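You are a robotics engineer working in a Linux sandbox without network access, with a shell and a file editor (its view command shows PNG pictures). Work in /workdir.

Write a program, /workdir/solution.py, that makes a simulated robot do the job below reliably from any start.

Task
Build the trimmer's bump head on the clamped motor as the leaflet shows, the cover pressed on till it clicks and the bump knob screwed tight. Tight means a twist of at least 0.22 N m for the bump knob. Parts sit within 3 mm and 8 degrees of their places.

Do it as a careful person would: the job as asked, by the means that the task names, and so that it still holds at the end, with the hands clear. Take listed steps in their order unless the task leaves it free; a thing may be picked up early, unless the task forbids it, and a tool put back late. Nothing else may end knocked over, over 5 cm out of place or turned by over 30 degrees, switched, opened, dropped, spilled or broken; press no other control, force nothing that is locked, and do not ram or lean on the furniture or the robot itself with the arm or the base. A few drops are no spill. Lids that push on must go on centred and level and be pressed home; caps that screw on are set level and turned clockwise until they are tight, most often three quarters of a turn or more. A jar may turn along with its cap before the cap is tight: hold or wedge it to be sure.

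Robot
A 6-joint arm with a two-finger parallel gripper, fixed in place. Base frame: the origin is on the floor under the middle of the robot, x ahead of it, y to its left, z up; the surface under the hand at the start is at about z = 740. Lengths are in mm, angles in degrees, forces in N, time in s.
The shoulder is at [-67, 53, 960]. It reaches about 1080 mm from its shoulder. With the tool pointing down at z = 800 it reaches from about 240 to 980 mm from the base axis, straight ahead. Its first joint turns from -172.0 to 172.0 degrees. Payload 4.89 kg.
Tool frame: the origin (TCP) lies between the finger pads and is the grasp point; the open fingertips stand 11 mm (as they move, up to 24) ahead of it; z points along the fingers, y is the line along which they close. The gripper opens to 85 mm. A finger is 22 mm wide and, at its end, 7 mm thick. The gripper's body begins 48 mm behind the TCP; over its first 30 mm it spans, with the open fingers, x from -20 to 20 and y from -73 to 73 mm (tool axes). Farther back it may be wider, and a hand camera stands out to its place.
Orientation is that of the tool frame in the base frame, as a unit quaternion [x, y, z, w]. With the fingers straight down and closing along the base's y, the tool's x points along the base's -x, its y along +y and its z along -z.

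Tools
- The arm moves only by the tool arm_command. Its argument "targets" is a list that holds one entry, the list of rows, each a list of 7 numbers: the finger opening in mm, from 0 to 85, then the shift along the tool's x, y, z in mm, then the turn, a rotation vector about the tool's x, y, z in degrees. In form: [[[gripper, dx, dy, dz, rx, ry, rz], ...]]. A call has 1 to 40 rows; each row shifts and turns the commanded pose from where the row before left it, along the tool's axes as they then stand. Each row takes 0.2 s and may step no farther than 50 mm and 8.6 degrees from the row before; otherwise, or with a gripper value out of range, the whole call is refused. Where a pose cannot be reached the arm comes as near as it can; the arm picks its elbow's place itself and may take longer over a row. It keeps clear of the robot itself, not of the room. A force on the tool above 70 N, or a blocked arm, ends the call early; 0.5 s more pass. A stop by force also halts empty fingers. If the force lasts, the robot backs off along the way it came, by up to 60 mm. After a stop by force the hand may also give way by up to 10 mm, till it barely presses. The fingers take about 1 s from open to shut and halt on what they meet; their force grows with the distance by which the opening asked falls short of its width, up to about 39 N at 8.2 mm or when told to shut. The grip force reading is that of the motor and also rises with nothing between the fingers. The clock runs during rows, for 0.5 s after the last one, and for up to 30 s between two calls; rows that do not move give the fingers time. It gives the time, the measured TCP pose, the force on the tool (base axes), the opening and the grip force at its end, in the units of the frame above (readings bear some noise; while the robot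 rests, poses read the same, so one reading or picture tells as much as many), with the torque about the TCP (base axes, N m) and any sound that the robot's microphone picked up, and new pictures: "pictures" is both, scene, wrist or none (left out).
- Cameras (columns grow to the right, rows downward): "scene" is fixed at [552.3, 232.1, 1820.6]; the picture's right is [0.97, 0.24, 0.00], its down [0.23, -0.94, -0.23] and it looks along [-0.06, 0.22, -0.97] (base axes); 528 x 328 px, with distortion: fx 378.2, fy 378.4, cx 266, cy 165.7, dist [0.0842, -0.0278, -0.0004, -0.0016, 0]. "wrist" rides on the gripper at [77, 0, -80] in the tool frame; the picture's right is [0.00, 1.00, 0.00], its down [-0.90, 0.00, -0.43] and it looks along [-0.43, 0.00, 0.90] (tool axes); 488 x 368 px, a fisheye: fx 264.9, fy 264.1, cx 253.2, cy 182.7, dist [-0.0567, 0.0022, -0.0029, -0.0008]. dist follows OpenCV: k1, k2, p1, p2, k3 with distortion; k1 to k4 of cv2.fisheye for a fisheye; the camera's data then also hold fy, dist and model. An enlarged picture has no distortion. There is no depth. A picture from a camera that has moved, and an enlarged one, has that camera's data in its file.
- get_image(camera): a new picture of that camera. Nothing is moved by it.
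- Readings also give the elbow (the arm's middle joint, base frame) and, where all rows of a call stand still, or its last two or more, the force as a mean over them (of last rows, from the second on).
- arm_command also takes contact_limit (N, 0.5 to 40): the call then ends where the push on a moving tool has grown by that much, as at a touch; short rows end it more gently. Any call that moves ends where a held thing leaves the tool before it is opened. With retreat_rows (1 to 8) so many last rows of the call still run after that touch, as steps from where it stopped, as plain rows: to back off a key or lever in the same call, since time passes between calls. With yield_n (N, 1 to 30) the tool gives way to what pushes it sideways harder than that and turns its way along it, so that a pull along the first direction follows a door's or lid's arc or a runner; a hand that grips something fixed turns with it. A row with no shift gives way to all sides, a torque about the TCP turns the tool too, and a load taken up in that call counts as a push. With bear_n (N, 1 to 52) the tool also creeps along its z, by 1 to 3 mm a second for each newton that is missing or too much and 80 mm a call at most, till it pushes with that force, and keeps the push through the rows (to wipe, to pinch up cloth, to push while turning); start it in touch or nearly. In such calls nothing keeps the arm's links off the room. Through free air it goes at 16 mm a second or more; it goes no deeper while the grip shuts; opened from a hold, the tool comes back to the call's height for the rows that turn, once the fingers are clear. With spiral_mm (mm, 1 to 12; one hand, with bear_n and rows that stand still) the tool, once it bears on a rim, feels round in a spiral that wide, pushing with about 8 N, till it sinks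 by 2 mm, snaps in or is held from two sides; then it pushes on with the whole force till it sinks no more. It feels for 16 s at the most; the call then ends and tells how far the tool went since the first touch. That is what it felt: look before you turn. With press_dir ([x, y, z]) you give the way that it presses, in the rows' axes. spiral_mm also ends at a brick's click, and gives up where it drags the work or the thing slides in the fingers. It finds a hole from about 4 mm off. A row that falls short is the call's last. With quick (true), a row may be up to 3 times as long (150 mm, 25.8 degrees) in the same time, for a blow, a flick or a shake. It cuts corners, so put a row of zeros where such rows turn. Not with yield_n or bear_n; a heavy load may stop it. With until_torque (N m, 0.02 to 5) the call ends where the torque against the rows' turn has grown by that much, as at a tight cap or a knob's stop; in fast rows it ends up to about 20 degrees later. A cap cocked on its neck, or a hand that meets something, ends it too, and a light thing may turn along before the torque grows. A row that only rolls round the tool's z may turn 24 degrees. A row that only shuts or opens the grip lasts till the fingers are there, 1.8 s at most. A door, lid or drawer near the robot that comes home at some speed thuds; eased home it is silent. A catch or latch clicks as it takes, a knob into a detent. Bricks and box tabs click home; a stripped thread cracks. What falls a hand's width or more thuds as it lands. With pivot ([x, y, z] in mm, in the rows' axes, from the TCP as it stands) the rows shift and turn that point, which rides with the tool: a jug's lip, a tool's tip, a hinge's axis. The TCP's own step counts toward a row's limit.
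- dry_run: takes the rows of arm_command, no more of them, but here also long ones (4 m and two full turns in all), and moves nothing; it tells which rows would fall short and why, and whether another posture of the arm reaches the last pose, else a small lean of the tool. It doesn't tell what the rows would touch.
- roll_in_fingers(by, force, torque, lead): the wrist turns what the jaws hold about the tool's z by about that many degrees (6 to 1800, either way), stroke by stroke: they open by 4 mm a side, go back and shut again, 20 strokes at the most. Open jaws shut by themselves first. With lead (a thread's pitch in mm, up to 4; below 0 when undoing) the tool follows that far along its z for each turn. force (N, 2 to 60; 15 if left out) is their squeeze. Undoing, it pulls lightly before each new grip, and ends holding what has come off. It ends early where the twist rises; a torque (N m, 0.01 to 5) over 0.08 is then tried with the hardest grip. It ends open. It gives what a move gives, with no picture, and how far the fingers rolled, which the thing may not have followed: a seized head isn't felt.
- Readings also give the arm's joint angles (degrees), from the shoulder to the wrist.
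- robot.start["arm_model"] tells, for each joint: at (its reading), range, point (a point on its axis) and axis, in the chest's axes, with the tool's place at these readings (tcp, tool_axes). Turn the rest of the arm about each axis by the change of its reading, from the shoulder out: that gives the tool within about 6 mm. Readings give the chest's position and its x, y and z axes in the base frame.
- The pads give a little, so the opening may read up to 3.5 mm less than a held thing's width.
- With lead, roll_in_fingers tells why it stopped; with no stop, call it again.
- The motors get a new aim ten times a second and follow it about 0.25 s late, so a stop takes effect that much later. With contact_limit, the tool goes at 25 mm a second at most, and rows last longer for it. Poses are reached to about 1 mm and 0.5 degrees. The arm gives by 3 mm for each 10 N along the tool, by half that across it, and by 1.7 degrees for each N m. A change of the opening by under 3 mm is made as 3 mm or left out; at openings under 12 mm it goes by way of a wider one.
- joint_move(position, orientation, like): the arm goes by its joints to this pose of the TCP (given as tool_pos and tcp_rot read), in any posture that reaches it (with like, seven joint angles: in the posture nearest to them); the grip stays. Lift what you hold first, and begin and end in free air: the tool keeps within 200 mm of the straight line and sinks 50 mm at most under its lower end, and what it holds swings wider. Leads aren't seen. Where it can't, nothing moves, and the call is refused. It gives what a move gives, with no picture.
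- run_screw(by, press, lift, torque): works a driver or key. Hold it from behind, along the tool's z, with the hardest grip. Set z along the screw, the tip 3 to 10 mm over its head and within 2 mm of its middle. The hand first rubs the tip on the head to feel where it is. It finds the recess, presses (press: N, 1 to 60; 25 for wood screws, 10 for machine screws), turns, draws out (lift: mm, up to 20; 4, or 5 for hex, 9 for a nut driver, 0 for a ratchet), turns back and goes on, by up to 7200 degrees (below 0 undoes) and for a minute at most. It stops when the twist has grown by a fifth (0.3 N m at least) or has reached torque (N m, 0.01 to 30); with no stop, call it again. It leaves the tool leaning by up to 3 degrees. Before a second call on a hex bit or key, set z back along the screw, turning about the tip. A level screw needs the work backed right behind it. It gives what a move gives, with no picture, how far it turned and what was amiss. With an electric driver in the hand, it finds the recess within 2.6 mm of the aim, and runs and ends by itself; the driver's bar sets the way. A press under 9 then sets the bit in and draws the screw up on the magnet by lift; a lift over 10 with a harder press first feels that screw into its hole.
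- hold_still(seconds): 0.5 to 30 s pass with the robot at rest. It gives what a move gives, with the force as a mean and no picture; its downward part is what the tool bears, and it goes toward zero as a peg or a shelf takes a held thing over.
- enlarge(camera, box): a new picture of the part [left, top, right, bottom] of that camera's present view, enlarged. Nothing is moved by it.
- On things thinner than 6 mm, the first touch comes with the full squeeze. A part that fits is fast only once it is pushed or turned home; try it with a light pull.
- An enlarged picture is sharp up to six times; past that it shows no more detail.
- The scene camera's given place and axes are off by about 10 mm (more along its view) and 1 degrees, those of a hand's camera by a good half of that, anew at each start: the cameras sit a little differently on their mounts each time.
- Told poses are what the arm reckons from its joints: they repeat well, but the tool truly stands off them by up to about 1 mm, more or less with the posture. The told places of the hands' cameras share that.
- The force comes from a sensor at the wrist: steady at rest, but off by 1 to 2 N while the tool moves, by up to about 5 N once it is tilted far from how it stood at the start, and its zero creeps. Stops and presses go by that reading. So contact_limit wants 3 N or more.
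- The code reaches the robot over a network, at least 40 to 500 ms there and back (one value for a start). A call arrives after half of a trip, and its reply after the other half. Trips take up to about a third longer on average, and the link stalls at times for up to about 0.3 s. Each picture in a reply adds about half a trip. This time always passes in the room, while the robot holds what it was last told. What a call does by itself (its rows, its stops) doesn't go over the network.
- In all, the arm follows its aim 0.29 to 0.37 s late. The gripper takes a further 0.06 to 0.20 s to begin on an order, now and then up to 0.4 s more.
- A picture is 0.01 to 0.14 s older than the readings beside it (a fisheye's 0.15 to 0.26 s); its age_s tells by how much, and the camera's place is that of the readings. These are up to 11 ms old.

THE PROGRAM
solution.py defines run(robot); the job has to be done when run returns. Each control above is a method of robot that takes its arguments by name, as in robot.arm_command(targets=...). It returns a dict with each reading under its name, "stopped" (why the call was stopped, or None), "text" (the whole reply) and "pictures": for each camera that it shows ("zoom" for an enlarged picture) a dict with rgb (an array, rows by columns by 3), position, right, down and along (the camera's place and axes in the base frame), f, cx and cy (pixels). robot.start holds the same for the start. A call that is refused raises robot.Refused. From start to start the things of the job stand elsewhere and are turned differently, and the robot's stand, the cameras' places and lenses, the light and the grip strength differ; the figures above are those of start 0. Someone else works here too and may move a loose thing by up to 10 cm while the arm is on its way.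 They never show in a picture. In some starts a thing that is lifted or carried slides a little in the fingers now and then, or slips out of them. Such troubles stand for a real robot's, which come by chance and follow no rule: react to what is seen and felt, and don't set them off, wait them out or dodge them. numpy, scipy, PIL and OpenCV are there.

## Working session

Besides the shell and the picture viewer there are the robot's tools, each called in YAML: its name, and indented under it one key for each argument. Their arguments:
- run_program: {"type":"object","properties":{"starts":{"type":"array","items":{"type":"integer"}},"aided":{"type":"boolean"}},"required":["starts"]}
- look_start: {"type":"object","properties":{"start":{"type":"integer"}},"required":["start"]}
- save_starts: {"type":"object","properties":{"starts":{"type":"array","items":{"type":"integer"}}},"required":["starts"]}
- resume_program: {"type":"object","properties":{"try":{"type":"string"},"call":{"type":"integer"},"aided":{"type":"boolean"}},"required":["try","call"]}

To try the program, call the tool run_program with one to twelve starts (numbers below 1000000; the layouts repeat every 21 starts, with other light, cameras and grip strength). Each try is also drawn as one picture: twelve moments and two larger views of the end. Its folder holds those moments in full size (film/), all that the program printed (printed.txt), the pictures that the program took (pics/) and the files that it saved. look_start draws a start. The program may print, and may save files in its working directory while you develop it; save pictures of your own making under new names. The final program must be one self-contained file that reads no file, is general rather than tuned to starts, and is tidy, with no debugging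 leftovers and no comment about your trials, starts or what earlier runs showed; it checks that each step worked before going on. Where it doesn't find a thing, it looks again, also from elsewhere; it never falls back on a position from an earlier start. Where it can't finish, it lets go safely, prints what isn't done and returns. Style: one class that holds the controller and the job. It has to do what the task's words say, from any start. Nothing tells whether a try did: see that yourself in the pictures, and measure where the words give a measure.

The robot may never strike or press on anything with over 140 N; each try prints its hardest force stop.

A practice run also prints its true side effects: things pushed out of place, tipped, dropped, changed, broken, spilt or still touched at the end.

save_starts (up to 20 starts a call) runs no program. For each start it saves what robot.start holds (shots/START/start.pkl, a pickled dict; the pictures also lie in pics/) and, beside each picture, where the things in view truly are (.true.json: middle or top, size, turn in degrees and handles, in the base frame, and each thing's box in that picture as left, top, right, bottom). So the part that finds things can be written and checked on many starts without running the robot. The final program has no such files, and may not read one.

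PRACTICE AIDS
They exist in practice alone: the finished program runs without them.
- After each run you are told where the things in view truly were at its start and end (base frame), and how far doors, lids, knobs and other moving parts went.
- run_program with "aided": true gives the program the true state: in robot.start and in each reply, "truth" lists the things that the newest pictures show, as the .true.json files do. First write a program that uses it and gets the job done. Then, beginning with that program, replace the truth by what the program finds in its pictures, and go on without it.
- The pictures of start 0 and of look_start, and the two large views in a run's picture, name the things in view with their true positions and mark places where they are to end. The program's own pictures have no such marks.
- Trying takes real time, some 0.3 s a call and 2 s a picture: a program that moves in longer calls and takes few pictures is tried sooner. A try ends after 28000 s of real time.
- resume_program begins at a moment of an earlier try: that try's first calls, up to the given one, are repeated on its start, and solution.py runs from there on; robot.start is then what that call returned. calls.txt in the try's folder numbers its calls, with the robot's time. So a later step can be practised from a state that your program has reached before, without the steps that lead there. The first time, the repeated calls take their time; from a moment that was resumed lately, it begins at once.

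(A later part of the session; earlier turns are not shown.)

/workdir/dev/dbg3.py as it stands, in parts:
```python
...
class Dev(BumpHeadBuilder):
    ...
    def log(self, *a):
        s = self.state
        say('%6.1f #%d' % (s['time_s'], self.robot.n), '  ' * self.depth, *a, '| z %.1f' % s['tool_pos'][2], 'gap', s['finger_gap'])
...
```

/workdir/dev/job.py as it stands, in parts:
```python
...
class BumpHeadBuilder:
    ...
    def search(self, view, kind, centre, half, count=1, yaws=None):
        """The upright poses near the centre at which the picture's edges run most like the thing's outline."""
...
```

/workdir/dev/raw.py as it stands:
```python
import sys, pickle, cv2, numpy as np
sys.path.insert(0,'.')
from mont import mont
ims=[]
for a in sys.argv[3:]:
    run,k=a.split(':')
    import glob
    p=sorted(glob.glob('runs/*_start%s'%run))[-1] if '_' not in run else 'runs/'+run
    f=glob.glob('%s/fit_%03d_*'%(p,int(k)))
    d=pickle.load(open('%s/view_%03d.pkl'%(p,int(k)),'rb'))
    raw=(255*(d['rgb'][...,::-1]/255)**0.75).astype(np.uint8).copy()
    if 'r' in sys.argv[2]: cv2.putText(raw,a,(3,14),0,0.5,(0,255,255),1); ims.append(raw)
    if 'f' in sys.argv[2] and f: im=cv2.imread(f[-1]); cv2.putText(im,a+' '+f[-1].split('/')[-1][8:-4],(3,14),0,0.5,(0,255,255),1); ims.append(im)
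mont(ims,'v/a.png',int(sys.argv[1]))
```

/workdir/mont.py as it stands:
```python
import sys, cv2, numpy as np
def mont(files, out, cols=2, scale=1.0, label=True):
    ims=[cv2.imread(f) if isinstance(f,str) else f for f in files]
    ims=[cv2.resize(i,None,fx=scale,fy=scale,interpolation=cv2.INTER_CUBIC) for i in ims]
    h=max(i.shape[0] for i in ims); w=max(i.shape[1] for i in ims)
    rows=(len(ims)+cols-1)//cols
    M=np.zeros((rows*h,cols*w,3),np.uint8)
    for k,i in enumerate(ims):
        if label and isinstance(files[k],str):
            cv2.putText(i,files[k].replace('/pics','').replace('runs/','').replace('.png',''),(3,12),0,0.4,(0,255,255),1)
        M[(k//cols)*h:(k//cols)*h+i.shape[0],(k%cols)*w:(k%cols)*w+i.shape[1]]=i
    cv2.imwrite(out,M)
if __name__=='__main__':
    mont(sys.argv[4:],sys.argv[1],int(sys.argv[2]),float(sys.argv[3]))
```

run_program:
  starts: [63,64,65,66,67,68,69,70,71,72]
  aided: true

```text
start 63: the program ran to its end; ended at 1163 s after 667 calls; force stops 0; side effects: none; picture: runs/019_start63/film.png
truly, at the start (base frame, mm): spool housing middle [518.0, 340.0, 758.0], turned 102.0 degrees; line eyelet middle [601.0, 570.0, 748.0], turned -22.0 degrees; line eyelet middle [599.0, 731.0, 748.0], turned -60.0 degrees; coil spring middle [512.0, 564.0, 751.0], turned -55.0 degrees; thrust collar middle [557.0, 581.0, 744.0], turned 113.0 degrees; wound spool middle [889.0, 241.0, 763.0], turned 128.0 degrees; housing cover middle [468.0, 658.0, 749.0], turned -74.0 degrees; bump knob middle [718.0, 310.0, 753.0], turned 120.0 degrees
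truly, at the end (base frame, mm): spool housing middle [654.0, 442.0, 808.0], turned 137.0 degrees; line eyelet middle [620.0, 472.0, 810.0], turned -43.0 degrees; line eyelet middle [686.0, 411.0, 810.0], turned -43.0 degrees; wound spool middle [654.0, 443.0, 817.0], turned 147.0 degrees; housing cover middle [657.0, 585.0, 749.0], turned 68.0 degrees; bump knob middle [654.0, 442.0, 852.0], turned -144.0 degrees; leaflet middle [799.0, 734.0, 873.0], turned -45.0 degrees
Trouble with the spring: let go.
Trouble with the collar: let go.
Trouble with the spool: let go.
Trouble with the cover: let go.
Trouble with the knob: let go.
built 6 calls 668

start 64: the program ran to its end; ended at 2039 s after 984 calls; force stops 0; side effects: none; picture: runs/019_start64/film.png
truly, at the start (base frame, mm): spool housing middle [466.0, 641.0, 758.0], turned -51.0 degrees; line eyelet middle [722.0, 692.0, 748.0], turned 74.0 degrees; line eyelet middle [664.0, 392.0, 748.0], turned -75.0 degrees; coil spring middle [493.0, 472.0, 751.0], turned 148.0 degrees; thrust collar middle [619.0, 409.0, 744.0], turned 145.0 degrees; wound spool middle [884.0, 299.0, 763.0], turned -168.0 degrees; housing cover middle [310.0, 710.0, 749.0], turned 60.0 degrees; bump knob middle [848.0, 455.0, 753.0], turned -41.0 degrees
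truly, at the end (base frame, mm): spool housing middle [618.0, 548.0, 808.0], turned -44.0 degrees; line eyelet middle [650.0, 516.0, 810.0], turned 136.0 degrees; line eyelet middle [586.0, 579.0, 810.0], turned 136.0 degrees; coil spring middle [461.0, 252.0, 750.0], turned -176.0 degrees; thrust collar middle [619.0, 409.0, 744.0], turned 145.0 degrees; wound spool middle [623.0, 549.0, 843.0], turned -156.0 degrees; housing cover middle [456.0, 593.0, 749.0], turned 130.0 degrees; bump knob middle [501.0, 430.0, 753.0], turned -14.0 degrees
Trouble with the eyelet: let go.
Trouble with the spring: let go.
Trouble with the spool: let go.
Trouble with the cover: let go.
Trouble with the knob: let go.
built 3 calls 987

start 65: the program ran to its end; ended at 1017 s after 211 calls; force stops 0; side effects: trimmer housing on the floor; picture: runs/019_start65/film.png
truly, at the start (base frame, mm): spool housing middle [553.0, 590.0, 758.0], turned -31.0 degrees; line eyelet middle [804.0, 367.0, 748.0], turned 127.0 degrees; line eyelet middle [842.0, 499.0, 748.0], turned -98.0 degrees; coil spring middle [673.0, 375.0, 751.0], turned -128.0 degrees; thrust collar middle [702.0, 592.0, 744.0], turned -145.0 degrees; wound spool middle [725.0, 209.0, 763.0], turned -133.0 degrees; housing cover middle [420.0, 692.0, 749.0], turned 156.0 degrees; bump knob middle [827.0, 297.0, 753.0], turned 97.0 degrees
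truly, at the end (base frame, mm): line eyelet middle [804.0, 367.0, 748.0], turned 127.0 degrees; line eyelet middle [842.0, 499.0, 748.0], turned -98.0 degrees; coil spring middle [673.0, 375.0, 751.0], turned -128.0 degrees; thrust collar middle [702.0, 592.0, 744.0], turned -145.0 degrees; wound spool middle [725.0, 209.0, 763.0], turned -133.0 degrees; housing cover middle [420.0, 692.0, 749.0], turned 156.0 degrees; bump knob middle [827.0, 297.0, 753.0], turned 97.0 degrees
Trouble with the housing: let go.
built 0 calls 211

start 66: the program ran to its end; ended at 1335 s after 872 calls; force stops 0; side effects: trimmer knob on the floor; picture: runs/019_start66/film.png
truly, at the start (base frame, mm): spool housing middle [466.0, 467.0, 758.0], turned -151.0 degrees; line eyelet middle [498.0, 332.0, 748.0], turned -72.0 degrees; line eyelet middle [663.0, 553.0, 748.0], turned -68.0 degrees; coil spring middle [989.0, 238.0, 751.0], turned 27.0 degrees; thrust collar middle [926.0, 325.0, 744.0], turned -25.0 degrees; wound spool middle [705.0, 160.0, 763.0], turned -155.0 degrees; housing cover middle [394.0, 704.0, 749.0], turned -139.0 degrees; bump knob middle [603.0, 352.0, 753.0], turned -127.0 degrees
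truly, at the end (base frame, mm): 
Trouble with the eyelet: let go.
Trouble with the spring: let go.
Trouble with the spring: the arm did not get where it was sent.
Trouble with the spring: the arm did not get where it was sent.
Trouble with the spring: the arm did not get where it was sent.
Trouble with the spring: the arm did not get where it was sent.
Trouble with the spring: the arm did not get where it was sent.
Trouble with the spring: the arm did not get where it was sent.
Trouble with the spring: the arm did not get where it was sent.
Trouble with the spring: the arm did not get where it was sent.
Trouble with the spring: the arm did not get where it was sent.
Trouble with the spring: the arm did not get where it was sent.
Trouble with the spring: the arm did not get where it was sent.
Trouble with the spring: the arm did not get where it was sent.
Trouble with the cover: let go.
Trouble with the cover: the arm did not get where it was sent.
Trouble with the cover: the arm did not get where it was sent.
Trouble with the cover: the arm did not get where it was sent.
Trouble with the cover: the arm did not get where it was sent.
Trouble with the cover: the arm did not get where it was sent.
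Trouble with the cover: the arm did not get where it was sent.
Trouble with the cover: the arm did not get where it was sent.
Trouble with the cover: the arm did not get where it was sent.
Trouble with the cover: the arm did not get where it was sent.
Trouble with the cover: the arm did not get where it was sent.
Trouble with the cover: the arm did not get where it was sent.
Trouble with the knob: let go.
Trouble with the knob: the arm did not get where it was sent.
built 2 calls 873

start 67: the program ran to its end; ended at 785 s after 257 calls; force stops 0; side effects: none; picture: runs/019_start67/film.png
truly, at the start (base frame, mm): spool housing middle [486.0, 277.0, 758.0], turned -27.0 degrees; line eyelet middle [616.0, 568.0, 748.0], turned -163.0 degrees; line eyelet middle [622.0, 496.0, 748.0], turned -63.0 degrees; coil spring middle [588.0, 234.0, 751.0], turned 166.0 degrees; thrust collar middle [781.0, 391.0, 744.0], turned 54.0 degrees; wound spool middle [696.0, 125.0, 763.0], turned -168.0 degrees; housing cover middle [498.0, 525.0, 749.0], turned 154.0 degrees; bump knob middle [951.0, 263.0, 753.0], turned 78.0 degrees
truly, at the end (base frame, mm): spool housing middle [658.0, 234.0, 758.0], turned 70.0 degrees; line eyelet middle [622.0, 496.0, 748.0], turned -63.0 degrees; coil spring middle [580.0, 230.0, 751.0], turned 178.0 degrees; thrust collar middle [781.0, 391.0, 744.0], turned 54.0 degrees; wound spool middle [696.0, 125.0, 763.0], turned -168.0 degrees; housing cover middle [498.0, 525.0, 749.0], turned 154.0 degrees; bump knob middle [951.0, 263.0, 753.0], turned 78.0 degrees; leaflet middle [868.0, 646.0, 873.0], turned -47.0 degrees
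Trouble with the housing: let go.
Trouble with the housing: the arm did not get where it was sent.
Trouble with the housing: the arm did not get where it was sent.
Trouble with the housing: the arm did not get where it was sent.
Trouble with the housing: the arm did not get where it was sent.
Trouble with the housing: the arm did not get where it was sent.
Trouble with the housing: the arm did not get where it was sent.
Trouble with the housing: the arm did not get where it was sent.
Trouble with the housing: the arm did not get where it was sent.
Trouble with the housing: the arm did not get where it was sent.
Trouble with the housing: the arm did not get where it was sent.
Trouble with the housing: the arm did not get where it was sent.
Trouble with the housing: the arm did not get where it was sent.
Trouble with the housing: the arm did not get where it was sent.
Trouble with the housing: the arm did not get where it was sent.
Trouble with the housing: the arm did not get where it was sent.
built 0 calls 257

start 68: the program ran to its end; ended at 1081 s after 582 calls; force stops 0; side effects: none; picture: runs/019_start68/film.png
truly, at the start (base frame, mm): spool housing middle [504.0, 465.0, 758.0], turned -52.0 degrees; line eyelet middle [569.0, 669.0, 748.0], turned -138.0 degrees; line eyelet middle [533.0, 609.0, 748.0], turned 12.0 degrees; coil spring middle [728.0, 500.0, 751.0], turned 163.0 degrees; thrust collar middle [765.0, 327.0, 744.0], turned -111.0 degrees; wound spool middle [629.0, 350.0, 763.0], turned 71.0 degrees; housing cover middle [385.0, 730.0, 749.0], turned -54.0 degrees; bump knob middle [694.0, 418.0, 753.0], turned 148.0 degrees
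truly, at the end (base frame, mm): spool housing middle [619.0, 548.0, 808.0], turned -46.0 degrees; coil spring middle [736.0, 237.0, 750.0], turned -165.0 degrees; thrust collar middle [765.0, 327.0, 744.0], turned -111.0 degrees; housing cover middle [619.0, 548.0, 830.0], turned -71.0 degrees; bump knob middle [619.0, 548.0, 852.0], turned -114.0 degrees; leaflet middle [893.0, 675.0, 873.0], turned -54.0 degrees
Trouble with the spring: let go.
Trouble with the spring: the arm did not get where it was sent.
Trouble with the spring: the arm did not get where it was sent.
Trouble with the spool: let go.
built 6 calls 582

start 69: the program ran to its end; ended at 2039 s after 992 calls; force stops 0; side effects: none; picture: runs/019_start69/film.png
truly, at the start (base frame, mm): spool housing middle [560.0, -421.0, 758.0], turned -22.0 degrees; line eyelet middle [745.0, -533.0, 748.0], turned -46.0 degrees; line eyelet middle [653.0, -509.0, 748.0], turned 88.0 degrees; coil spring middle [294.0, -574.0, 751.0], turned -28.0 degrees; thrust collar middle [493.0, -636.0, 744.0], turned -56.0 degrees; wound spool middle [444.0, -342.0, 763.0], turned 15.0 degrees; housing cover middle [582.0, -223.0, 749.0], turned 136.0 degrees; bump knob middle [383.0, -633.0, 753.0], turned 150.0 degrees
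truly, at the end (base frame, mm): spool housing middle [441.0, -513.0, 809.0], turned 40.0 degrees; line eyelet middle [407.0, -543.0, 809.0], turned 40.0 degrees; thrust collar middle [493.0, -636.0, 744.0], turned -56.0 degrees; wound spool middle [329.0, -400.0, 763.0], turned -40.0 degrees; housing cover middle [441.0, -512.0, 833.0], turned 97.0 degrees; bump knob middle [442.0, -513.0, 855.0], turned 3.0 degrees; leaflet middle [609.0, -786.0, 873.0], turned -137.0 degrees
Trouble with the spring: let go.
Trouble with the spring: the arm did not get where it was sent.
Trouble with the spring: the arm did not get where it was sent.
Trouble with the spring: the arm did not get where it was sent.
Trouble with the spool: let go.
Trouble with the cover: let go.
Trouble with the cover: the arm did not get where it was sent.
Trouble with the cover: the arm did not get where it was sent.
Trouble with the cover: the arm did not get where it was sent.
Trouble with the cover: the arm did not get where it was sent.
Trouble with the cover: the arm did not get where it was sent.
Trouble with the cover: the arm did not get where it was sent.
Trouble with the cover: the arm did not get where it was sent.
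Trouble with the cover: the arm did not get where it was sent.
Trouble with the cover: the arm did not get where it was sent.
Trouble with the cover: the arm did not get where it was sent.
Trouble with the cover: the arm did not get where it was sent.
Trouble with the cover: the arm did not get where it was sent.
Trouble with the cover: the arm did not get where it was sent.
Trouble with the cover: the arm did not get where it was sent.
Trouble with the cover: the arm did not get where it was sent.
built 3 calls 994

start 70: the program ran to its end; ended at 1952 s after 1019 calls; force stops 0; side effects: none; picture: runs/019_start70/film.png
truly, at the start (base frame, mm): spool housing middle [475.0, 490.0, 758.0], turned -4.0 degrees; line eyelet middle [615.0, 685.0, 748.0], turned 127.0 degrees; line eyelet middle [668.0, 640.0, 748.0], turned 60.0 degrees; coil spring middle [865.0, 318.0, 751.0], turned -55.0 degrees; thrust collar middle [623.0, 352.0, 744.0], turned -178.0 degrees; wound spool middle [859.0, 498.0, 763.0], turned -41.0 degrees; housing cover middle [552.0, 752.0, 749.0], turned 147.0 degrees; bump knob middle [652.0, 273.0, 753.0], turned 45.0 degrees
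truly, at the end (base frame, mm): spool housing middle [654.0, 512.0, 808.0], turned -45.0 degrees; line eyelet middle [622.0, 543.0, 810.0], turned 135.0 degrees; line eyelet middle [636.0, 529.0, 803.0], turned 135.0 degrees; coil spring middle [655.0, 512.0, 810.0], turned 137.0 degrees; wound spool middle [835.0, 272.0, 763.0], turned 179.0 degrees; housing cover middle [546.0, 643.0, 749.0], turned -13.0 degrees; bump knob middle [654.0, 513.0, 853.0], turned 65.0 degrees; leaflet middle [906.0, 737.0, 873.0], turned -35.0 degrees
Trouble with the eyelet: the part slipped out of the fingers.
Trouble with the eyelet: let go.
Trouble with the eyelet: let go.
Trouble with the eyelet: the part slipped out of the fingers.
Trouble with the spring: let go.
Trouble with the collar: let go.
Trouble with the spool: let go.
Trouble with the cover: let go.
built 5 calls 1021

start 71: the program ran to its end; ended at 1414 s after 703 calls; force stops 1, the hardest at 82 N; side effects: none; picture: runs/019_start71/film.png
truly, at the start (base frame, mm): spool housing middle [572.0, 637.0, 758.0], turned -32.0 degrees; line eyelet middle [633.0, 419.0, 748.0], turned 76.0 degrees; line eyelet middle [817.0, 530.0, 748.0], turned -169.0 degrees; coil spring middle [650.0, 596.0, 751.0], turned -43.0 degrees; thrust collar middle [846.0, 350.0, 744.0], turned -23.0 degrees; wound spool middle [744.0, 621.0, 763.0], turned -160.0 degrees; housing cover middle [415.0, 678.0, 749.0], turned -143.0 degrees; bump knob middle [755.0, 240.0, 753.0], turned 149.0 degrees
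truly, at the end (base frame, mm): spool housing middle [690.0, 478.0, 808.0], turned -45.0 degrees; line eyelet middle [721.0, 445.0, 810.0], turned 135.0 degrees; line eyelet middle [658.0, 510.0, 810.0], turned -45.0 degrees; wound spool middle [689.0, 477.0, 818.0], turned -140.0 degrees; housing cover middle [540.0, 540.0, 749.0], turned -78.0 degrees; bump knob middle [716.0, 457.0, 842.0], turned -108.0 degrees; leaflet middle [958.0, 715.0, 873.0], turned -45.0 degrees
Trouble with the eyelet: let go.
Trouble with the eyelet: let go.
Trouble with the eyelet: the part slipped out of the fingers.
Trouble with the spool: the part slipped out of the fingers.
Trouble with the cover: let go.
Trouble with the knob: let go.
Trouble with the knob: the arm did not get where it was sent.
Trouble with the knob: the arm did not get where it was sent.
Trouble with the knob: the arm did not get where it was sent.
built 6 calls 703

start 72: the program ran to its end; ended at 1071 s after 670 calls; force stops 0; side effects: trimmer knob on the floor; picture: runs/019_start72/film.png
truly, at the start (base frame, mm): spool housing middle [450.0, 383.0, 758.0], turned -139.0 degrees; line eyelet middle [540.0, 792.0, 748.0], turned -177.0 degrees; line eyelet middle [565.0, 395.0, 748.0], turned 76.0 degrees; coil spring middle [703.0, 463.0, 751.0], turned 92.0 degrees; thrust collar middle [577.0, 275.0, 744.0], turned -175.0 degrees; wound spool middle [763.0, 557.0, 763.0], turned 58.0 degrees; housing cover middle [290.0, 646.0, 749.0], turned 81.0 degrees; bump knob middle [835.0, 180.0, 753.0], turned 135.0 degrees
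truly, at the end (base frame, mm): spool housing middle [583.0, 513.0, 808.0], turned 137.0 degrees; line eyelet middle [617.0, 482.0, 810.0], turned 137.0 degrees; wound spool middle [583.0, 513.0, 818.0], turned 66.0 degrees; housing cover middle [573.0, 522.0, 841.0], turned 63.0 degrees; leaflet middle [845.0, 760.0, 873.0], turned -41.0 degrees
Trouble with the eyelet: the part slipped out of the fingers.
Trouble with the spring: let go.
Trouble with the collar: the part slipped out of the fingers.
Trouble with the cover: let go.
Trouble with the cover: the arm did not get where it was sent.
Trouble with the cover: the arm did not get where it was sent.
Trouble with the cover: the arm did not get where it was sent.
Trouble with the cover: the arm did not get where it was sent.
Trouble with the cover: the arm did not get where it was sent.
Trouble with the cover: the arm did not get where it was sent.
Trouble with the cover: the arm did not get where it was sent.
Trouble with the cover: the arm did not get where it was sent.
Trouble with the cover: the arm did not get where it was sent.
Trouble with the cover: the arm did not get where it was sent.
Trouble with the cover: the arm did not get where it was sent.
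Trouble with the cover: the arm did not get where it was sent.
Trouble with the cover: the arm did not get where it was sent.
Trouble with the cover: the arm did not get where it was sent.
Trouble with the cover: the arm did not get where it was sent.
Trouble with the knob: let go.
built 6 calls 670
```

```bash
cd /workdir && cat > dev/summ2.py <<'EOF'
import sys,re,glob
for p in sorted(glob.glob('runs/%s_start*'%sys.argv[1])):
    out=[]
    for l in open(p+'/log.txt').read().split('\n'):
        m=re.search(r'DROP (\w+) d (\d+)',l)
        if m: out.append('\n    drop %s d%s'%(m[1],m[2]))
        m=re.search(r'LANDED \w+ (v\d+) r (\d+) z (\d+) tilt (\d+)',l)
        if m: out.append('[%s r%s z%s t%s]'%m.groups())
        if 'left the tool' in l: out.append('SLIP')
        if 'set_down ->' in l: out.append('SD')
        m=re.search(r'#(\d+) +RESULT (\w+) (.*?) \|',l+' |')
        if m: out.append('%s:%s'%(m[2],m[3][:70])+(' #'+m[1] if m[3]!='ok' else ''))
    print(p.split('start')[1],*out)
EOF
python3 dev/summ2.py 019
```

```text
63 housing:ok eyelet:ok eyelet:ok 
    drop spring d50 [v42 r167 z11 t90] SD spring:ok 
    drop collar d47 [v57 r54 z10 t0] collar:FAILED TimeoutError('call limit') #481 
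    drop spool d7 [v203 r0 z92 t10] spool:ok 
    drop cover d46 [v225 r141 z10 t180] cover:FAILED RuntimeError('the cover is out of reach') #566 
    drop knob d34 [v230 r210 z14 t0] knob:ok
64 housing:ok 
    drop eyelet d9 [v28 r177 z8 t0] [v28 r162 z8 t180] eyelet:ok eyelet:ok 
    drop spring d15 [v47 r336 z10 t90] spring:FAILED TimeoutError('call limit') #432 
    drop spool d6 [v213 r5 z104 t21] spool:FAILED TimeoutError('call limit') #694 
    drop cover d12 [v374 r169 z9 t180] cover:FAILED RuntimeError('the cover is out of reach') #719 SD 
    drop knob d11 [v381 r101 z12 t180] SD SD SD knob:FAILED TimeoutError('call limit') #981 SD
65 
    drop housing d76 housing:FAILED RuntimeError('the housing is out of reach') #211
66 housing:ok 
    drop eyelet d8 [v28 r22 z64 t180] [v28 r111 z9 t0] eyelet:ok eyelet:FAILED RuntimeError('the eyelet is out of reach') #135 
    drop spring d44 [v43 r22 z82 t90] spring:FAILED RuntimeError('the spring could not be fitted') #291 SD spool:FAILED TimeoutError('call limit') #553 SD 
    drop cover d80 [v102 r62 z59 t75] cover:FAILED RuntimeError('the cover could not be fitted') #676 
    drop knob d27 SLIP knob:FAILED RuntimeError('the knob could not be fitted') #872
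67 
    drop housing d49 [v23 r138 z18 t180] housing:FAILED RuntimeError('the housing could not be fitted') #257
68 housing:ok eyelet:ok eyelet:ok 
    drop spring d47 [v38 r296 z11 t90] SD spring:FAILED RuntimeError('the spring could not be fitted') #351 
    drop spool d56 [v122 r146 z24 t180] SD SD spool:ok cover:ok knob:ok
69 housing:ok eyelet:ok eyelet:ok 
    drop spring d43 [v38 r27 z65 t90] spring:FAILED RuntimeError('the spring could not be fitted') #378 
    drop spool d34 [v126 r300 z24 t0] spool:FAILED TimeoutError('call limit') #640 SD 
    drop cover d15 [v268 r10 z94 t5] cover:FAILED RuntimeError('the cover could not be fitted') #731 knob:FAILED TimeoutError('call limit') #993
70 housing:ok SLIP 
    drop eyelet d19 [v30 r32 z62 t180] [v30 r128 z8 t0] eyelet:FAILED TimeoutError('call limit') #341 SD 
    drop eyelet d18 [v39 r35 z63 t180] [v39 r29 z63 t0] SLIP eyelet:ok 
    drop spring d15 [v85 r120 z10 t90] SD spring:ok 
    drop collar d47 [v126 r87 z4 t0] collar:ok 
    drop spool d44 [v139 r396 z29 t131] SD spool:FAILED TimeoutError('call limit') #914 
    drop cover d33 [v268 r169 z9 t180] cover:FAILED RuntimeError('the cover is out of reach') #940 knob:ok
71 housing:ok 
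    drop eyelet d6 [v28 r82 z8 t0] [v28 r92 z8 t90] eyelet:ok SD SD SD 
    drop eyelet d16 [v47 r47 z70 t0] [v47 r19 z63 t0] SD SLIP eyelet:ok spring:ok collar:ok SLIP spool:ok 
    drop cover d25 [v123 r40 z91 t39] cover:FAILED RuntimeError('the cover is out of reach') #532 
    drop knob d16 [v138 r33 z102 t91] knob:FAILED RuntimeError('the knob could not be fitted') #702
72 housing:ok SLIP eyelet:ok SD eyelet:ok 
    drop spring d13 [v48 r218 z10 t90] SD spring:ok SLIP collar:ok spool:ok 
    drop cover d6 [v77 r7 z101 t14] cover:FAILED RuntimeError('the cover could not be fitted') #459 
    drop knob d30 knob:FAILED RuntimeError('the knob could not be fitted') #669
```

```bash
cd /workdir && python3 - <<'EOF'
import glob,re,numpy as np
for p in sorted(glob.glob('runs/01[89]_start*')):
    L=open(p+'/log.txt').read().split('\n')
    m=[re.search(r'at \[(\S+) (\S+) ',l) for l in L if 'motor q' in l][0]; mo=np.array([float(m[1]),float(m[2])])
    for i,l in enumerate(L):
        if 'left the tool' in l:
            q=re.search(r"row (\d+).*?\] \[(\S+), (\S+), (\S+)\]",l)
            nxt=next((x for x in L[i:] if 'true-est [' in x),'')
            n=re.search(r'(\w+) v\d+ m (\S+) (?:tilt \d+ )?\[(\S+), (\S+), (\S+)\] true-est \[(.*?)\] tilt (\d+)',nxt)
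            print(p[-11:],'row',q[1],'d %.0f z %s'%(np.hypot(float(q[2])-mo[0],float(q[3])-mo[1]),q[4]), n and (n[1],n[2],'r %.0f'%np.hypot(float(n[3])-mo[0],float(n[4])-mo[1]),n[6],n[7]))
EOF
```

```text
018_start52 row 10 d 50 z 871.7 ('collar', '1.64', 'r 139', '2.9, 1.5, -0.6', '180')
018_start52 row 4 d 289 z 795.8 ('cover', '1.85', 'r 289', '2.8, 1.9, -1.1', '0')
018_start54 row 8 d 162 z 821.6 ('knob', '1.54', 'r 200', '1.7, 0.4, -0.0', '0')
018_start56 row 10 d 87 z 886.3 ('cover', '1.81', 'r 123', '-0.3, -0.4, -0.1', '0')
018_start59 row 4 d 382 z 794.6 ('cover', '1.85', 'r 381', '-0.4, 0.5, -0.5', '0')
019_start66 row 3 d 19 z 837.1 None
019_start70 row 4 d 128 z 795.5 None
019_start70 row 9 d 120 z 827.3 ('eyelet', '1.44', 'r 87', '1.7, -0.0, -0.1', '180')
019_start71 row 11 d 55 z 877.6 ('eyelet', '1.43', 'r 76', '0.5, -0.5, -0.5', '0')
019_start71 row 4 d 136 z 844.8 ('spool', '1.68', 'r 144', '-0.2, -1.2, -0.3', '0')
019_start72 row 8 d 71 z 864.7 None
019_start72 row 11 d 102 z 830.4 ('collar', '1.50', 'r 139', '-0.4, 1.3, 0.2', '0')
```

```bash
cd /workdir && cat > dev/seg.sh <<'EOF'
#!/bin/bash
# seg.sh run start kind [lines]: the log from the drop of a kind on
sed -n "/DROP $3/,/RESULT $3/p" runs/$1_start$2/log.txt | sed 's/ *| z.*//; s/  */ /g; s/true-est/e/; s/moved/mv/; s/\.0\([],]\)/\1/g' | grep -v "> None$" | awk -v lim=${5:-0.8} '{ if ($3=="note") { for(i=1;i<=NF;i++) if($i=="m" && $(i+1)<lim) next } print }' | cut -d' ' -f3- | cut -c1-150 | head -${4:-30}
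EOF
chmod +x dev/seg.sh; dev/seg.sh 019 63 collar 14; echo; dev/seg.sh 019 64 spring 14; echo;  dev/seg.sh 019 64 spool 14; echo; dev/seg.sh 019 64 knob 24; echo; dev/seg.sh 019 68 spring 24
```

```text
#236 DROP collar d 47
#239 LANDED collar v57 r 54 z 10 tilt 0 [-39. 38.]
#244 note examine collar v60 m 1.23 tilt 90 [685, 504, 751] e [-34.4, -6.4, -2.3] tilt 0 yaw 122.0
#244 grip collar twist -116 lean -10 room -9.4 proper False
#248 sight collar v61 m 0.18 mv [-13.9, -8.9, 0.6] tilt 92 e [-20.5, 2.5, -2.9] tilt 0 yaw 122.0
#248 sight -> False
#248 pick -> False
#252 note examine collar v63 m 0.84 tilt 95 [619, 506, 751] e [31.9, -8.3, -2.4] tilt 0 yaw 122.0
#253 note examine collar v64 m 1.28 tilt 90 [682, 504, 751] e [-31.3, -5.9, -2.3] tilt 0 yaw 122.0
#253 grip collar twist 64 lean 10 room -8.6 proper False
#257 sight -> False
#257 pick -> False
#262 note examine collar v68 m 1.29 tilt 90 [682, 504, 751] e [-31.4, -5.7, -2.3] tilt 0 yaw 122.0
#263 note examine collar v69 m 1.09 tilt 84 [625, 404, 751] e [26.3, 94.2, -2.3] tilt 0 yaw 122.0

#186 DROP spring d 15
#189 LANDED spring v47 r 336 z 10 tilt 90 [ 96. -322.]
#199 note examine spring v54 m 1.04 tilt 90 [672, 510, 749] e [-211, -257.6, 0.6] tilt 90 yaw -176.0
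#206 look_on_head spring v60 m 0.63 mv [-0, -3.5, -2.1] tilt 3 e [-158.3, -292.6, -57.4] tilt 90 yaw -176.0
#209 note examine spring v62 m 0.92 tilt 92 [625, 575, 802] e [-163.7, -323.2, -52.3] tilt 90 yaw -176.0
#214 note examine spring v67 m 1.33 tilt 102 [549, 560, 751] e [-88.4, -307.9, -1.4] tilt 90 yaw -176.0
#214 grip spring twist -4 lean -42 room 0.3 proper False
#218 sight spring v68 m 1.35 mv [-9.1, 21.5, -0.3] tilt 96 e [-79.4, -329.4, -1.1] tilt 90 yaw -176.0
#218 grip spring twist 84 lean 24 room 4.9 proper False
#221 sight spring v69 m 0.97 mv [9.2, -18.3, -0.4] tilt 94 e [-88.6, -311.1, -0.7] tilt 90 yaw -176.0
#221 grip spring twist 86 lean 10 room -0.2 proper False
#225 sight spring v70 m 0.30 mv [1.2, -7.2, 0.4] tilt 94 e [-89.8, -303.9, -1.1] tilt 90 yaw -176.0
#225 sight -> False
#225 pick -> False

#449 DROP spool d 6
#452 LANDED spool v213 r 5 z 104 tilt 21 [1. 5.]
#456 note examine spool v215 m 0.86 tilt 90 [953, 280, 778] e [-330.2, 271.1, 66.1] tilt 21 yaw -146.0
#457 note examine spool v216 m 0.90 tilt 90 [814, 528, 778] e [-191.5, 22.7, 65.8] tilt 21 yaw -146.0
#459 note take_stock spring v217 m 0.83 tilt 0 [801, 453, 751] e [-340.2, -200.8, -0.5] tilt 90 yaw -176.0
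#460 note examine spool v218 m 0.93 tilt 82 [650, 488, 781] e [-26.7, 62.5, 63.1] tilt 21 yaw -146.0
#464 look_on_head spool v221 m 0.71 mv [3.7, 1.7, 24.2] tilt 1 e [0, 1.2, 2.1] tilt 21 yaw -146.0
#470 note examine spool v226 m 1.02 tilt 101 [592, 495, 779] e [31.2, 56, 65] tilt 21 yaw -146.0
#471 note examine spool v227 m 1.02 tilt 101 [594, 492, 779] e [28.5, 58.6, 64.9] tilt 21 yaw -146.0
#476 note examine spool v231 m 0.88 tilt 90 [749, 609, 777] e [-125.9, -58, 66.7] tilt 21 yaw -146.0
#477 note examine spool v232 m 0.80 tilt 90 [584, 382, 778] e [39.3, 169.2, 65.6] tilt 21 yaw -146.0
#489 note examine spool v242 m 1.59 tilt 150 [579, 540, 768] e [44, 10.5, 75.7] tilt 21 yaw -146.0
#489 grip spool twist -47 lean -50 room 3.2 proper False
#492 sight spool v243 m 0.30 mv [-22, -19.1, 0.4] tilt 150 e [66, 29.6, 75.3] tilt 21 yaw -146.0

DROP knob d 11
LANDED knob v381 r 101 z 12 tilt 180 [ 64. -78.]
note examine knob v383 m 1.42 tilt 79 [673, 486, 764] e [-62.9, -37.6, -11.8] tilt 180 yaw -18.0
grip knob twist -82 lean 21 room 16.9 proper False
sight knob v384 m 0.67 mv [9.7, 13.4, 0.2] tilt 83 e [-72.6, -51, -12] tilt 180 yaw -18.0
sight -> False
pick -> False
note examine knob v386 m 1.45 tilt 79 [683, 495, 764] e [-72.7, -47.4, -11.7] tilt 180 yaw -18.0
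grip knob twist -82 lean 21 room 16.8 proper False
sight knob v387 m 0.60 mv [7.5, 10, 0.2] tilt 81 e [-80.3, -57.4, -11.9] tilt 180 yaw -18.0
sight -> False
pick -> False
note examine knob v389 m 1.43 tilt 79 [683, 495, 764] e [-72.5, -47.4, -11.8] tilt 180 yaw -18.0
grip knob twist -82 lean 21 room 16.9 proper False
sight knob v390 m 0.86 mv [1.9, 5.1, -0] tilt 83 e [-74.5, -52.6, -11.8] tilt 180 yaw -18.0
grip knob twist -83 lean 17 room 14.4 proper False
sight knob v391 m 0.45 mv [0.7, 1.5, 0.3] tilt 86 e [-75.1, -54.1, -12.1] tilt 180 yaw -18.0
sight -> False
pick -> False
note examine knob v393 m 1.44 tilt 79 [682, 495, 764] e [-72.4, -47.1, -11.8] tilt 180 yaw -18.0
note examine knob v394 m 1.79 tilt 180 [610, 450, 748] e [0.1, -1.5, 3.7] tilt 180 yaw -18.0
grip knob twist 21 lean -40 room 8.7 proper False
sight knob v395 m 1.23 mv [2.6, 1.9, 2.4] tilt 180 e [-2.5, -3.5, 1.4] tilt 180 yaw -18.0
grip knob twist 21 lean -40 room 11.3 proper False

#157 DROP spring d 47
#160 LANDED spring v38 r 296 z 11 tilt 90 [294. -39.]
#164 note take_stock spring v39 m 0.85 tilt 0 [700, 601, 749] e [96.5, -289.5, 0.6] tilt 90 yaw 122.0
#165 note examine spring v40 m 1.43 tilt 89 [671, 517, 748] e [125.8, -205, 2.1] tilt 90 yaw 122.0
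#165 grip spring twist 95 lean -9 room 0.0 proper False
#169 sight spring v41 m 0.81 mv [9.2, 21.4, -0.3] tilt 81 e [116.6, -226.4, 2.4] tilt 90 yaw 122.0
#169 sight -> False
#169 pick -> False
#172 note take_stock spring v42 m 0.86 tilt 0 [701, 601, 749] e [95.7, -288.6, 0.6] tilt 90 yaw 122.0
#173 note examine spring v43 m 1.38 tilt 89 [667, 513, 748] e [130.1, -200.8, 2.1] tilt 90 yaw 122.0
#173 grip spring twist 95 lean -9 room -0.0 proper False
#177 sight spring v44 m 0.72 mv [-20.2, -13.9, -0.2] tilt 95 e [150.3, -186.9, 2.4] tilt 90 yaw 122.0
#177 sight -> False
#177 pick -> False
#180 note take_stock spring v45 m 0.81 tilt 0 [701, 600, 749] e [95.6, -287.8, 0.6] tilt 90 yaw 122.0
#181 note examine spring v46 m 1.44 tilt 89 [671, 517, 748] e [126, -204.8, 1.6] tilt 90 yaw 122.0
#182 note examine spring v47 m 1.49 tilt 89 [685, 530, 749] e [112.3, -218.4, 1.2] tilt 90 yaw 122.0
#182 grip spring twist 95 lean -9 room 0.7 proper False
#186 sight spring v48 m 1.46 mv [3.4, 2, -0.3] tilt 85 e [108.9, -220.4, 1.4] tilt 90 yaw 122.0
#186 grip spring twist 4 lean 5 room -1.6 proper False
['stopped in row 4: touch'] [692.5, 535.9, 837.1] F [0.4, -0.6, 2.8] gap 32.7
#189 grip spring twist 4 lean 5 room -1.6 proper False
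#191 sight spring v49 m 1.46 mv [-21.7, -19.6, -0] tilt 88 e [130.6, -200.8, 1.5] tilt 90 yaw 122.0
#191 grip spring twist 95 lean -8 room 0.7 proper False
```

```bash
cd /workdir && cat > dev/notes.py <<'EOF'
import sys,re,glob,numpy as np
rows=[]
for p in sorted(glob.glob('runs/%s_start*'%sys.argv[1])):
    for l in open(p+'/log.txt'):
        m=re.search(r'note examine (\w+) v(\d+) m (\S+) tilt (\d+) \[.*?\] true-est \[(.*?)\] tilt (\d+)',l)
        if m: rows.append((m[1],p.split('start')[1]+':'+m[2],float(m[3]),int(m[4]),np.linalg.norm(eval(m[5])),int(m[6])))
for k in sorted({r[0] for r in rows}):
    print(k,'TRUE',*['%s=%.2f(%d/%d,%.0f)'%(r[1],r[2],r[3],r[5],r[4]) for r in rows if r[0]==k and r[4]<14][:22])
    F=sorted([r for r in rows if r[0]==k and r[4]>=14],key=lambda r:-r[2]); print('   false',len(F),sum(r[2]>1.05 for r in F),*['%s=%.2f(%d)'%r[1:4] for r in F[:8]])
EOF
python3 dev/notes.py 019; python3 dev/raw.py 4 f 63:60 64:67 68:40 64:242 64:383 64:394 64:227 64:221
```

```text
collar TRUE 70:128=1.78(0/0,1) 72:64=1.81(0/0,1)
   false 76 32 63:153=1.77(90) 63:125=1.67(90) 63:182=1.65(88) 63:170=1.57(90) 63:189=1.52(91) 63:161=1.50(90) 63:133=1.48(90) 63:81=1.45(90)
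cover TRUE 63:227=1.35(177/180,3) 64:376=1.92(180/180,1) 70:270=1.86(180/180,2)
   false 23 11 66:126=1.33(89) 72:79=1.32(63) 66:116=1.30(2) 66:105=1.10(90) 71:134=1.10(90) 69:271=1.09(90) 66:123=1.07(90) 71:131=1.07(90)
eyelet TRUE 63:34=1.72(1/0,2) 64:39=1.80(0/180,1) 70:32=1.67(0/0,1) 70:73=1.68(1/180,2) 70:77=1.76(0/180,1) 71:35=1.72(91/90,1) 71:90=1.86(0/0,2) 71:96=1.64(0/0,2) 72:34=1.60(1/0,2)
   false 44 14 64:36=1.33(0) 66:40=1.28(89) 71:68=1.16(98) 70:49=1.15(92) 71:65=1.15(98) 70:41=1.13(92) 70:52=1.13(92) 71:49=1.12(98)
housing TRUE 67:43=0.73(4/180,2) 67:44=0.76(3/180,2)
   false 127 6 65:114=1.23(59) 65:47=1.14(59) 65:62=1.12(59) 65:88=1.11(59) 65:119=1.07(41) 65:77=1.06(59) 65:103=1.05(59) 67:85=1.05(62)
knob TRUE 63:232=1.22(0/0,3) 64:394=1.79(180/180,4)
   false 107 88 72:122=1.71(85) 72:108=1.70(85) 72:130=1.70(85) 72:138=1.70(85) 72:176=1.70(85) 72:115=1.69(85) 72:146=1.69(85) 72:156=1.69(85)
spool TRUE 68:124=1.86(180/180,2) 69:149=1.00(5/0,9) 69:166=0.98(6/0,11) 69:197=0.91(7/0,10) 69:228=1.03(6/0,11) 70:136=1.55(0/0,2) 70:143=0.95(137/131,8) 70:249=1.66(121/131,4) 70:259=1.23(130/131,6) 70:264=1.73(180/180,2) 71:115=1.50(0/0,2)
   false 326 18 69:190=1.79(0) 69:142=1.78(151) 69:159=1.77(152) 69:221=1.75(3) 69:207=1.69(153) 69:176=1.68(151) 69:238=1.67(153) 64:286=1.64(150)
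spring TRUE 63:44=1.28(92/90,2) 63:47=1.09(89/90,2) 68:63=1.23(88/90,3) 68:68=1.01(93/90,2) 68:69=0.95(93/90,3) 68:73=1.02(93/90,2) 68:74=0.95(93/90,2) 68:78=0.96(91/90,8) 68:83=0.96(93/90,2) 68:84=0.98(90/90,2) 68:88=0.94(92/90,2) 68:89=1.00(93/90,2) 68:94=0.93(92/90,2) 68:98=0.99(92/90,5) 68:104=1.18(88/90,3) 68:107=0.96(90/90,2) 68:111=0.99(90/90,6) 68:117=1.04(88/90,5) 69:61=0.86(89/90,3) 69:92=0.82(94/90,1) 70:87=0.95(91/90,2) 70:95=1.09(94/90,9)
   false 180 44 64:190=1.69(102) 68:47=1.49(89) 68:46=1.44(89) 68:40=1.43(89) 64:189=1.40(102) 64:100=1.38(102) 68:43=1.38(89) 69:78=1.37(85)
```

View /workdir/v/a.png

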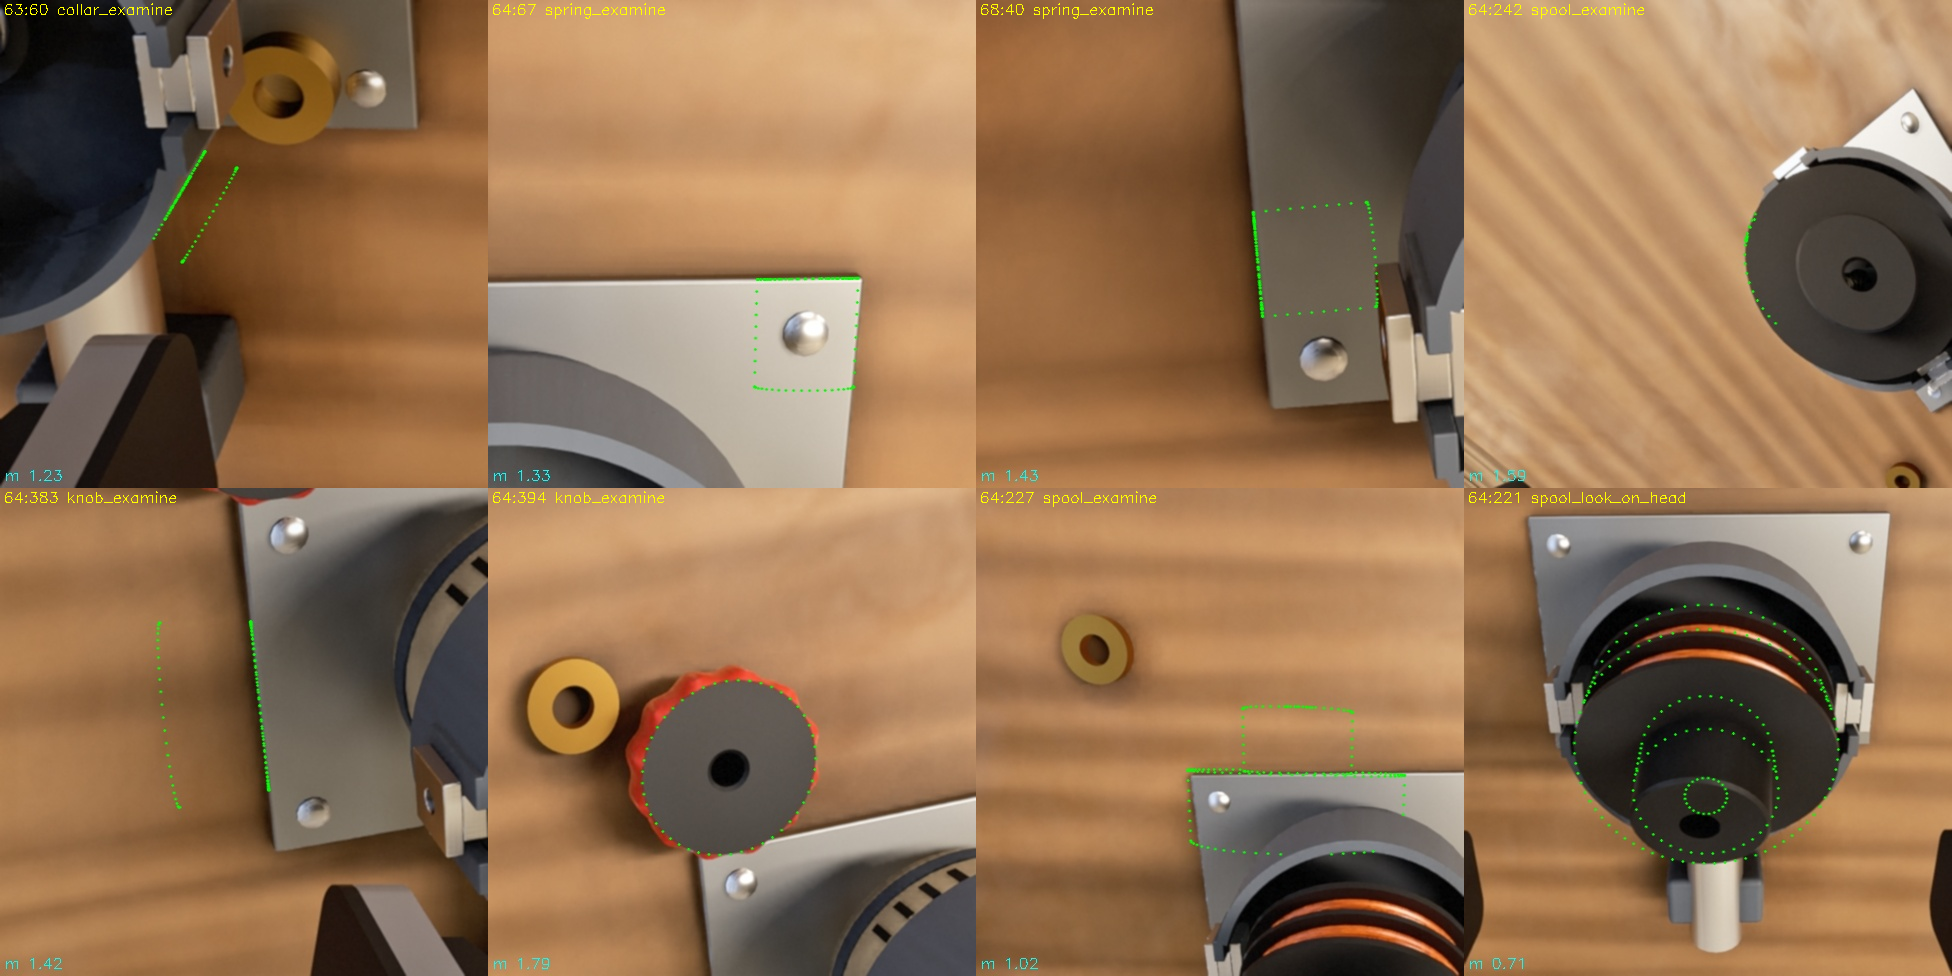

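```bash
cd /workdir && python3 dev/raw.py 4 f 63:44 68:68 69:61 70:87 68:124 70:249 70:143 64:376 69:149 69:190 67:43 71:35
```

```text
(no output)
```

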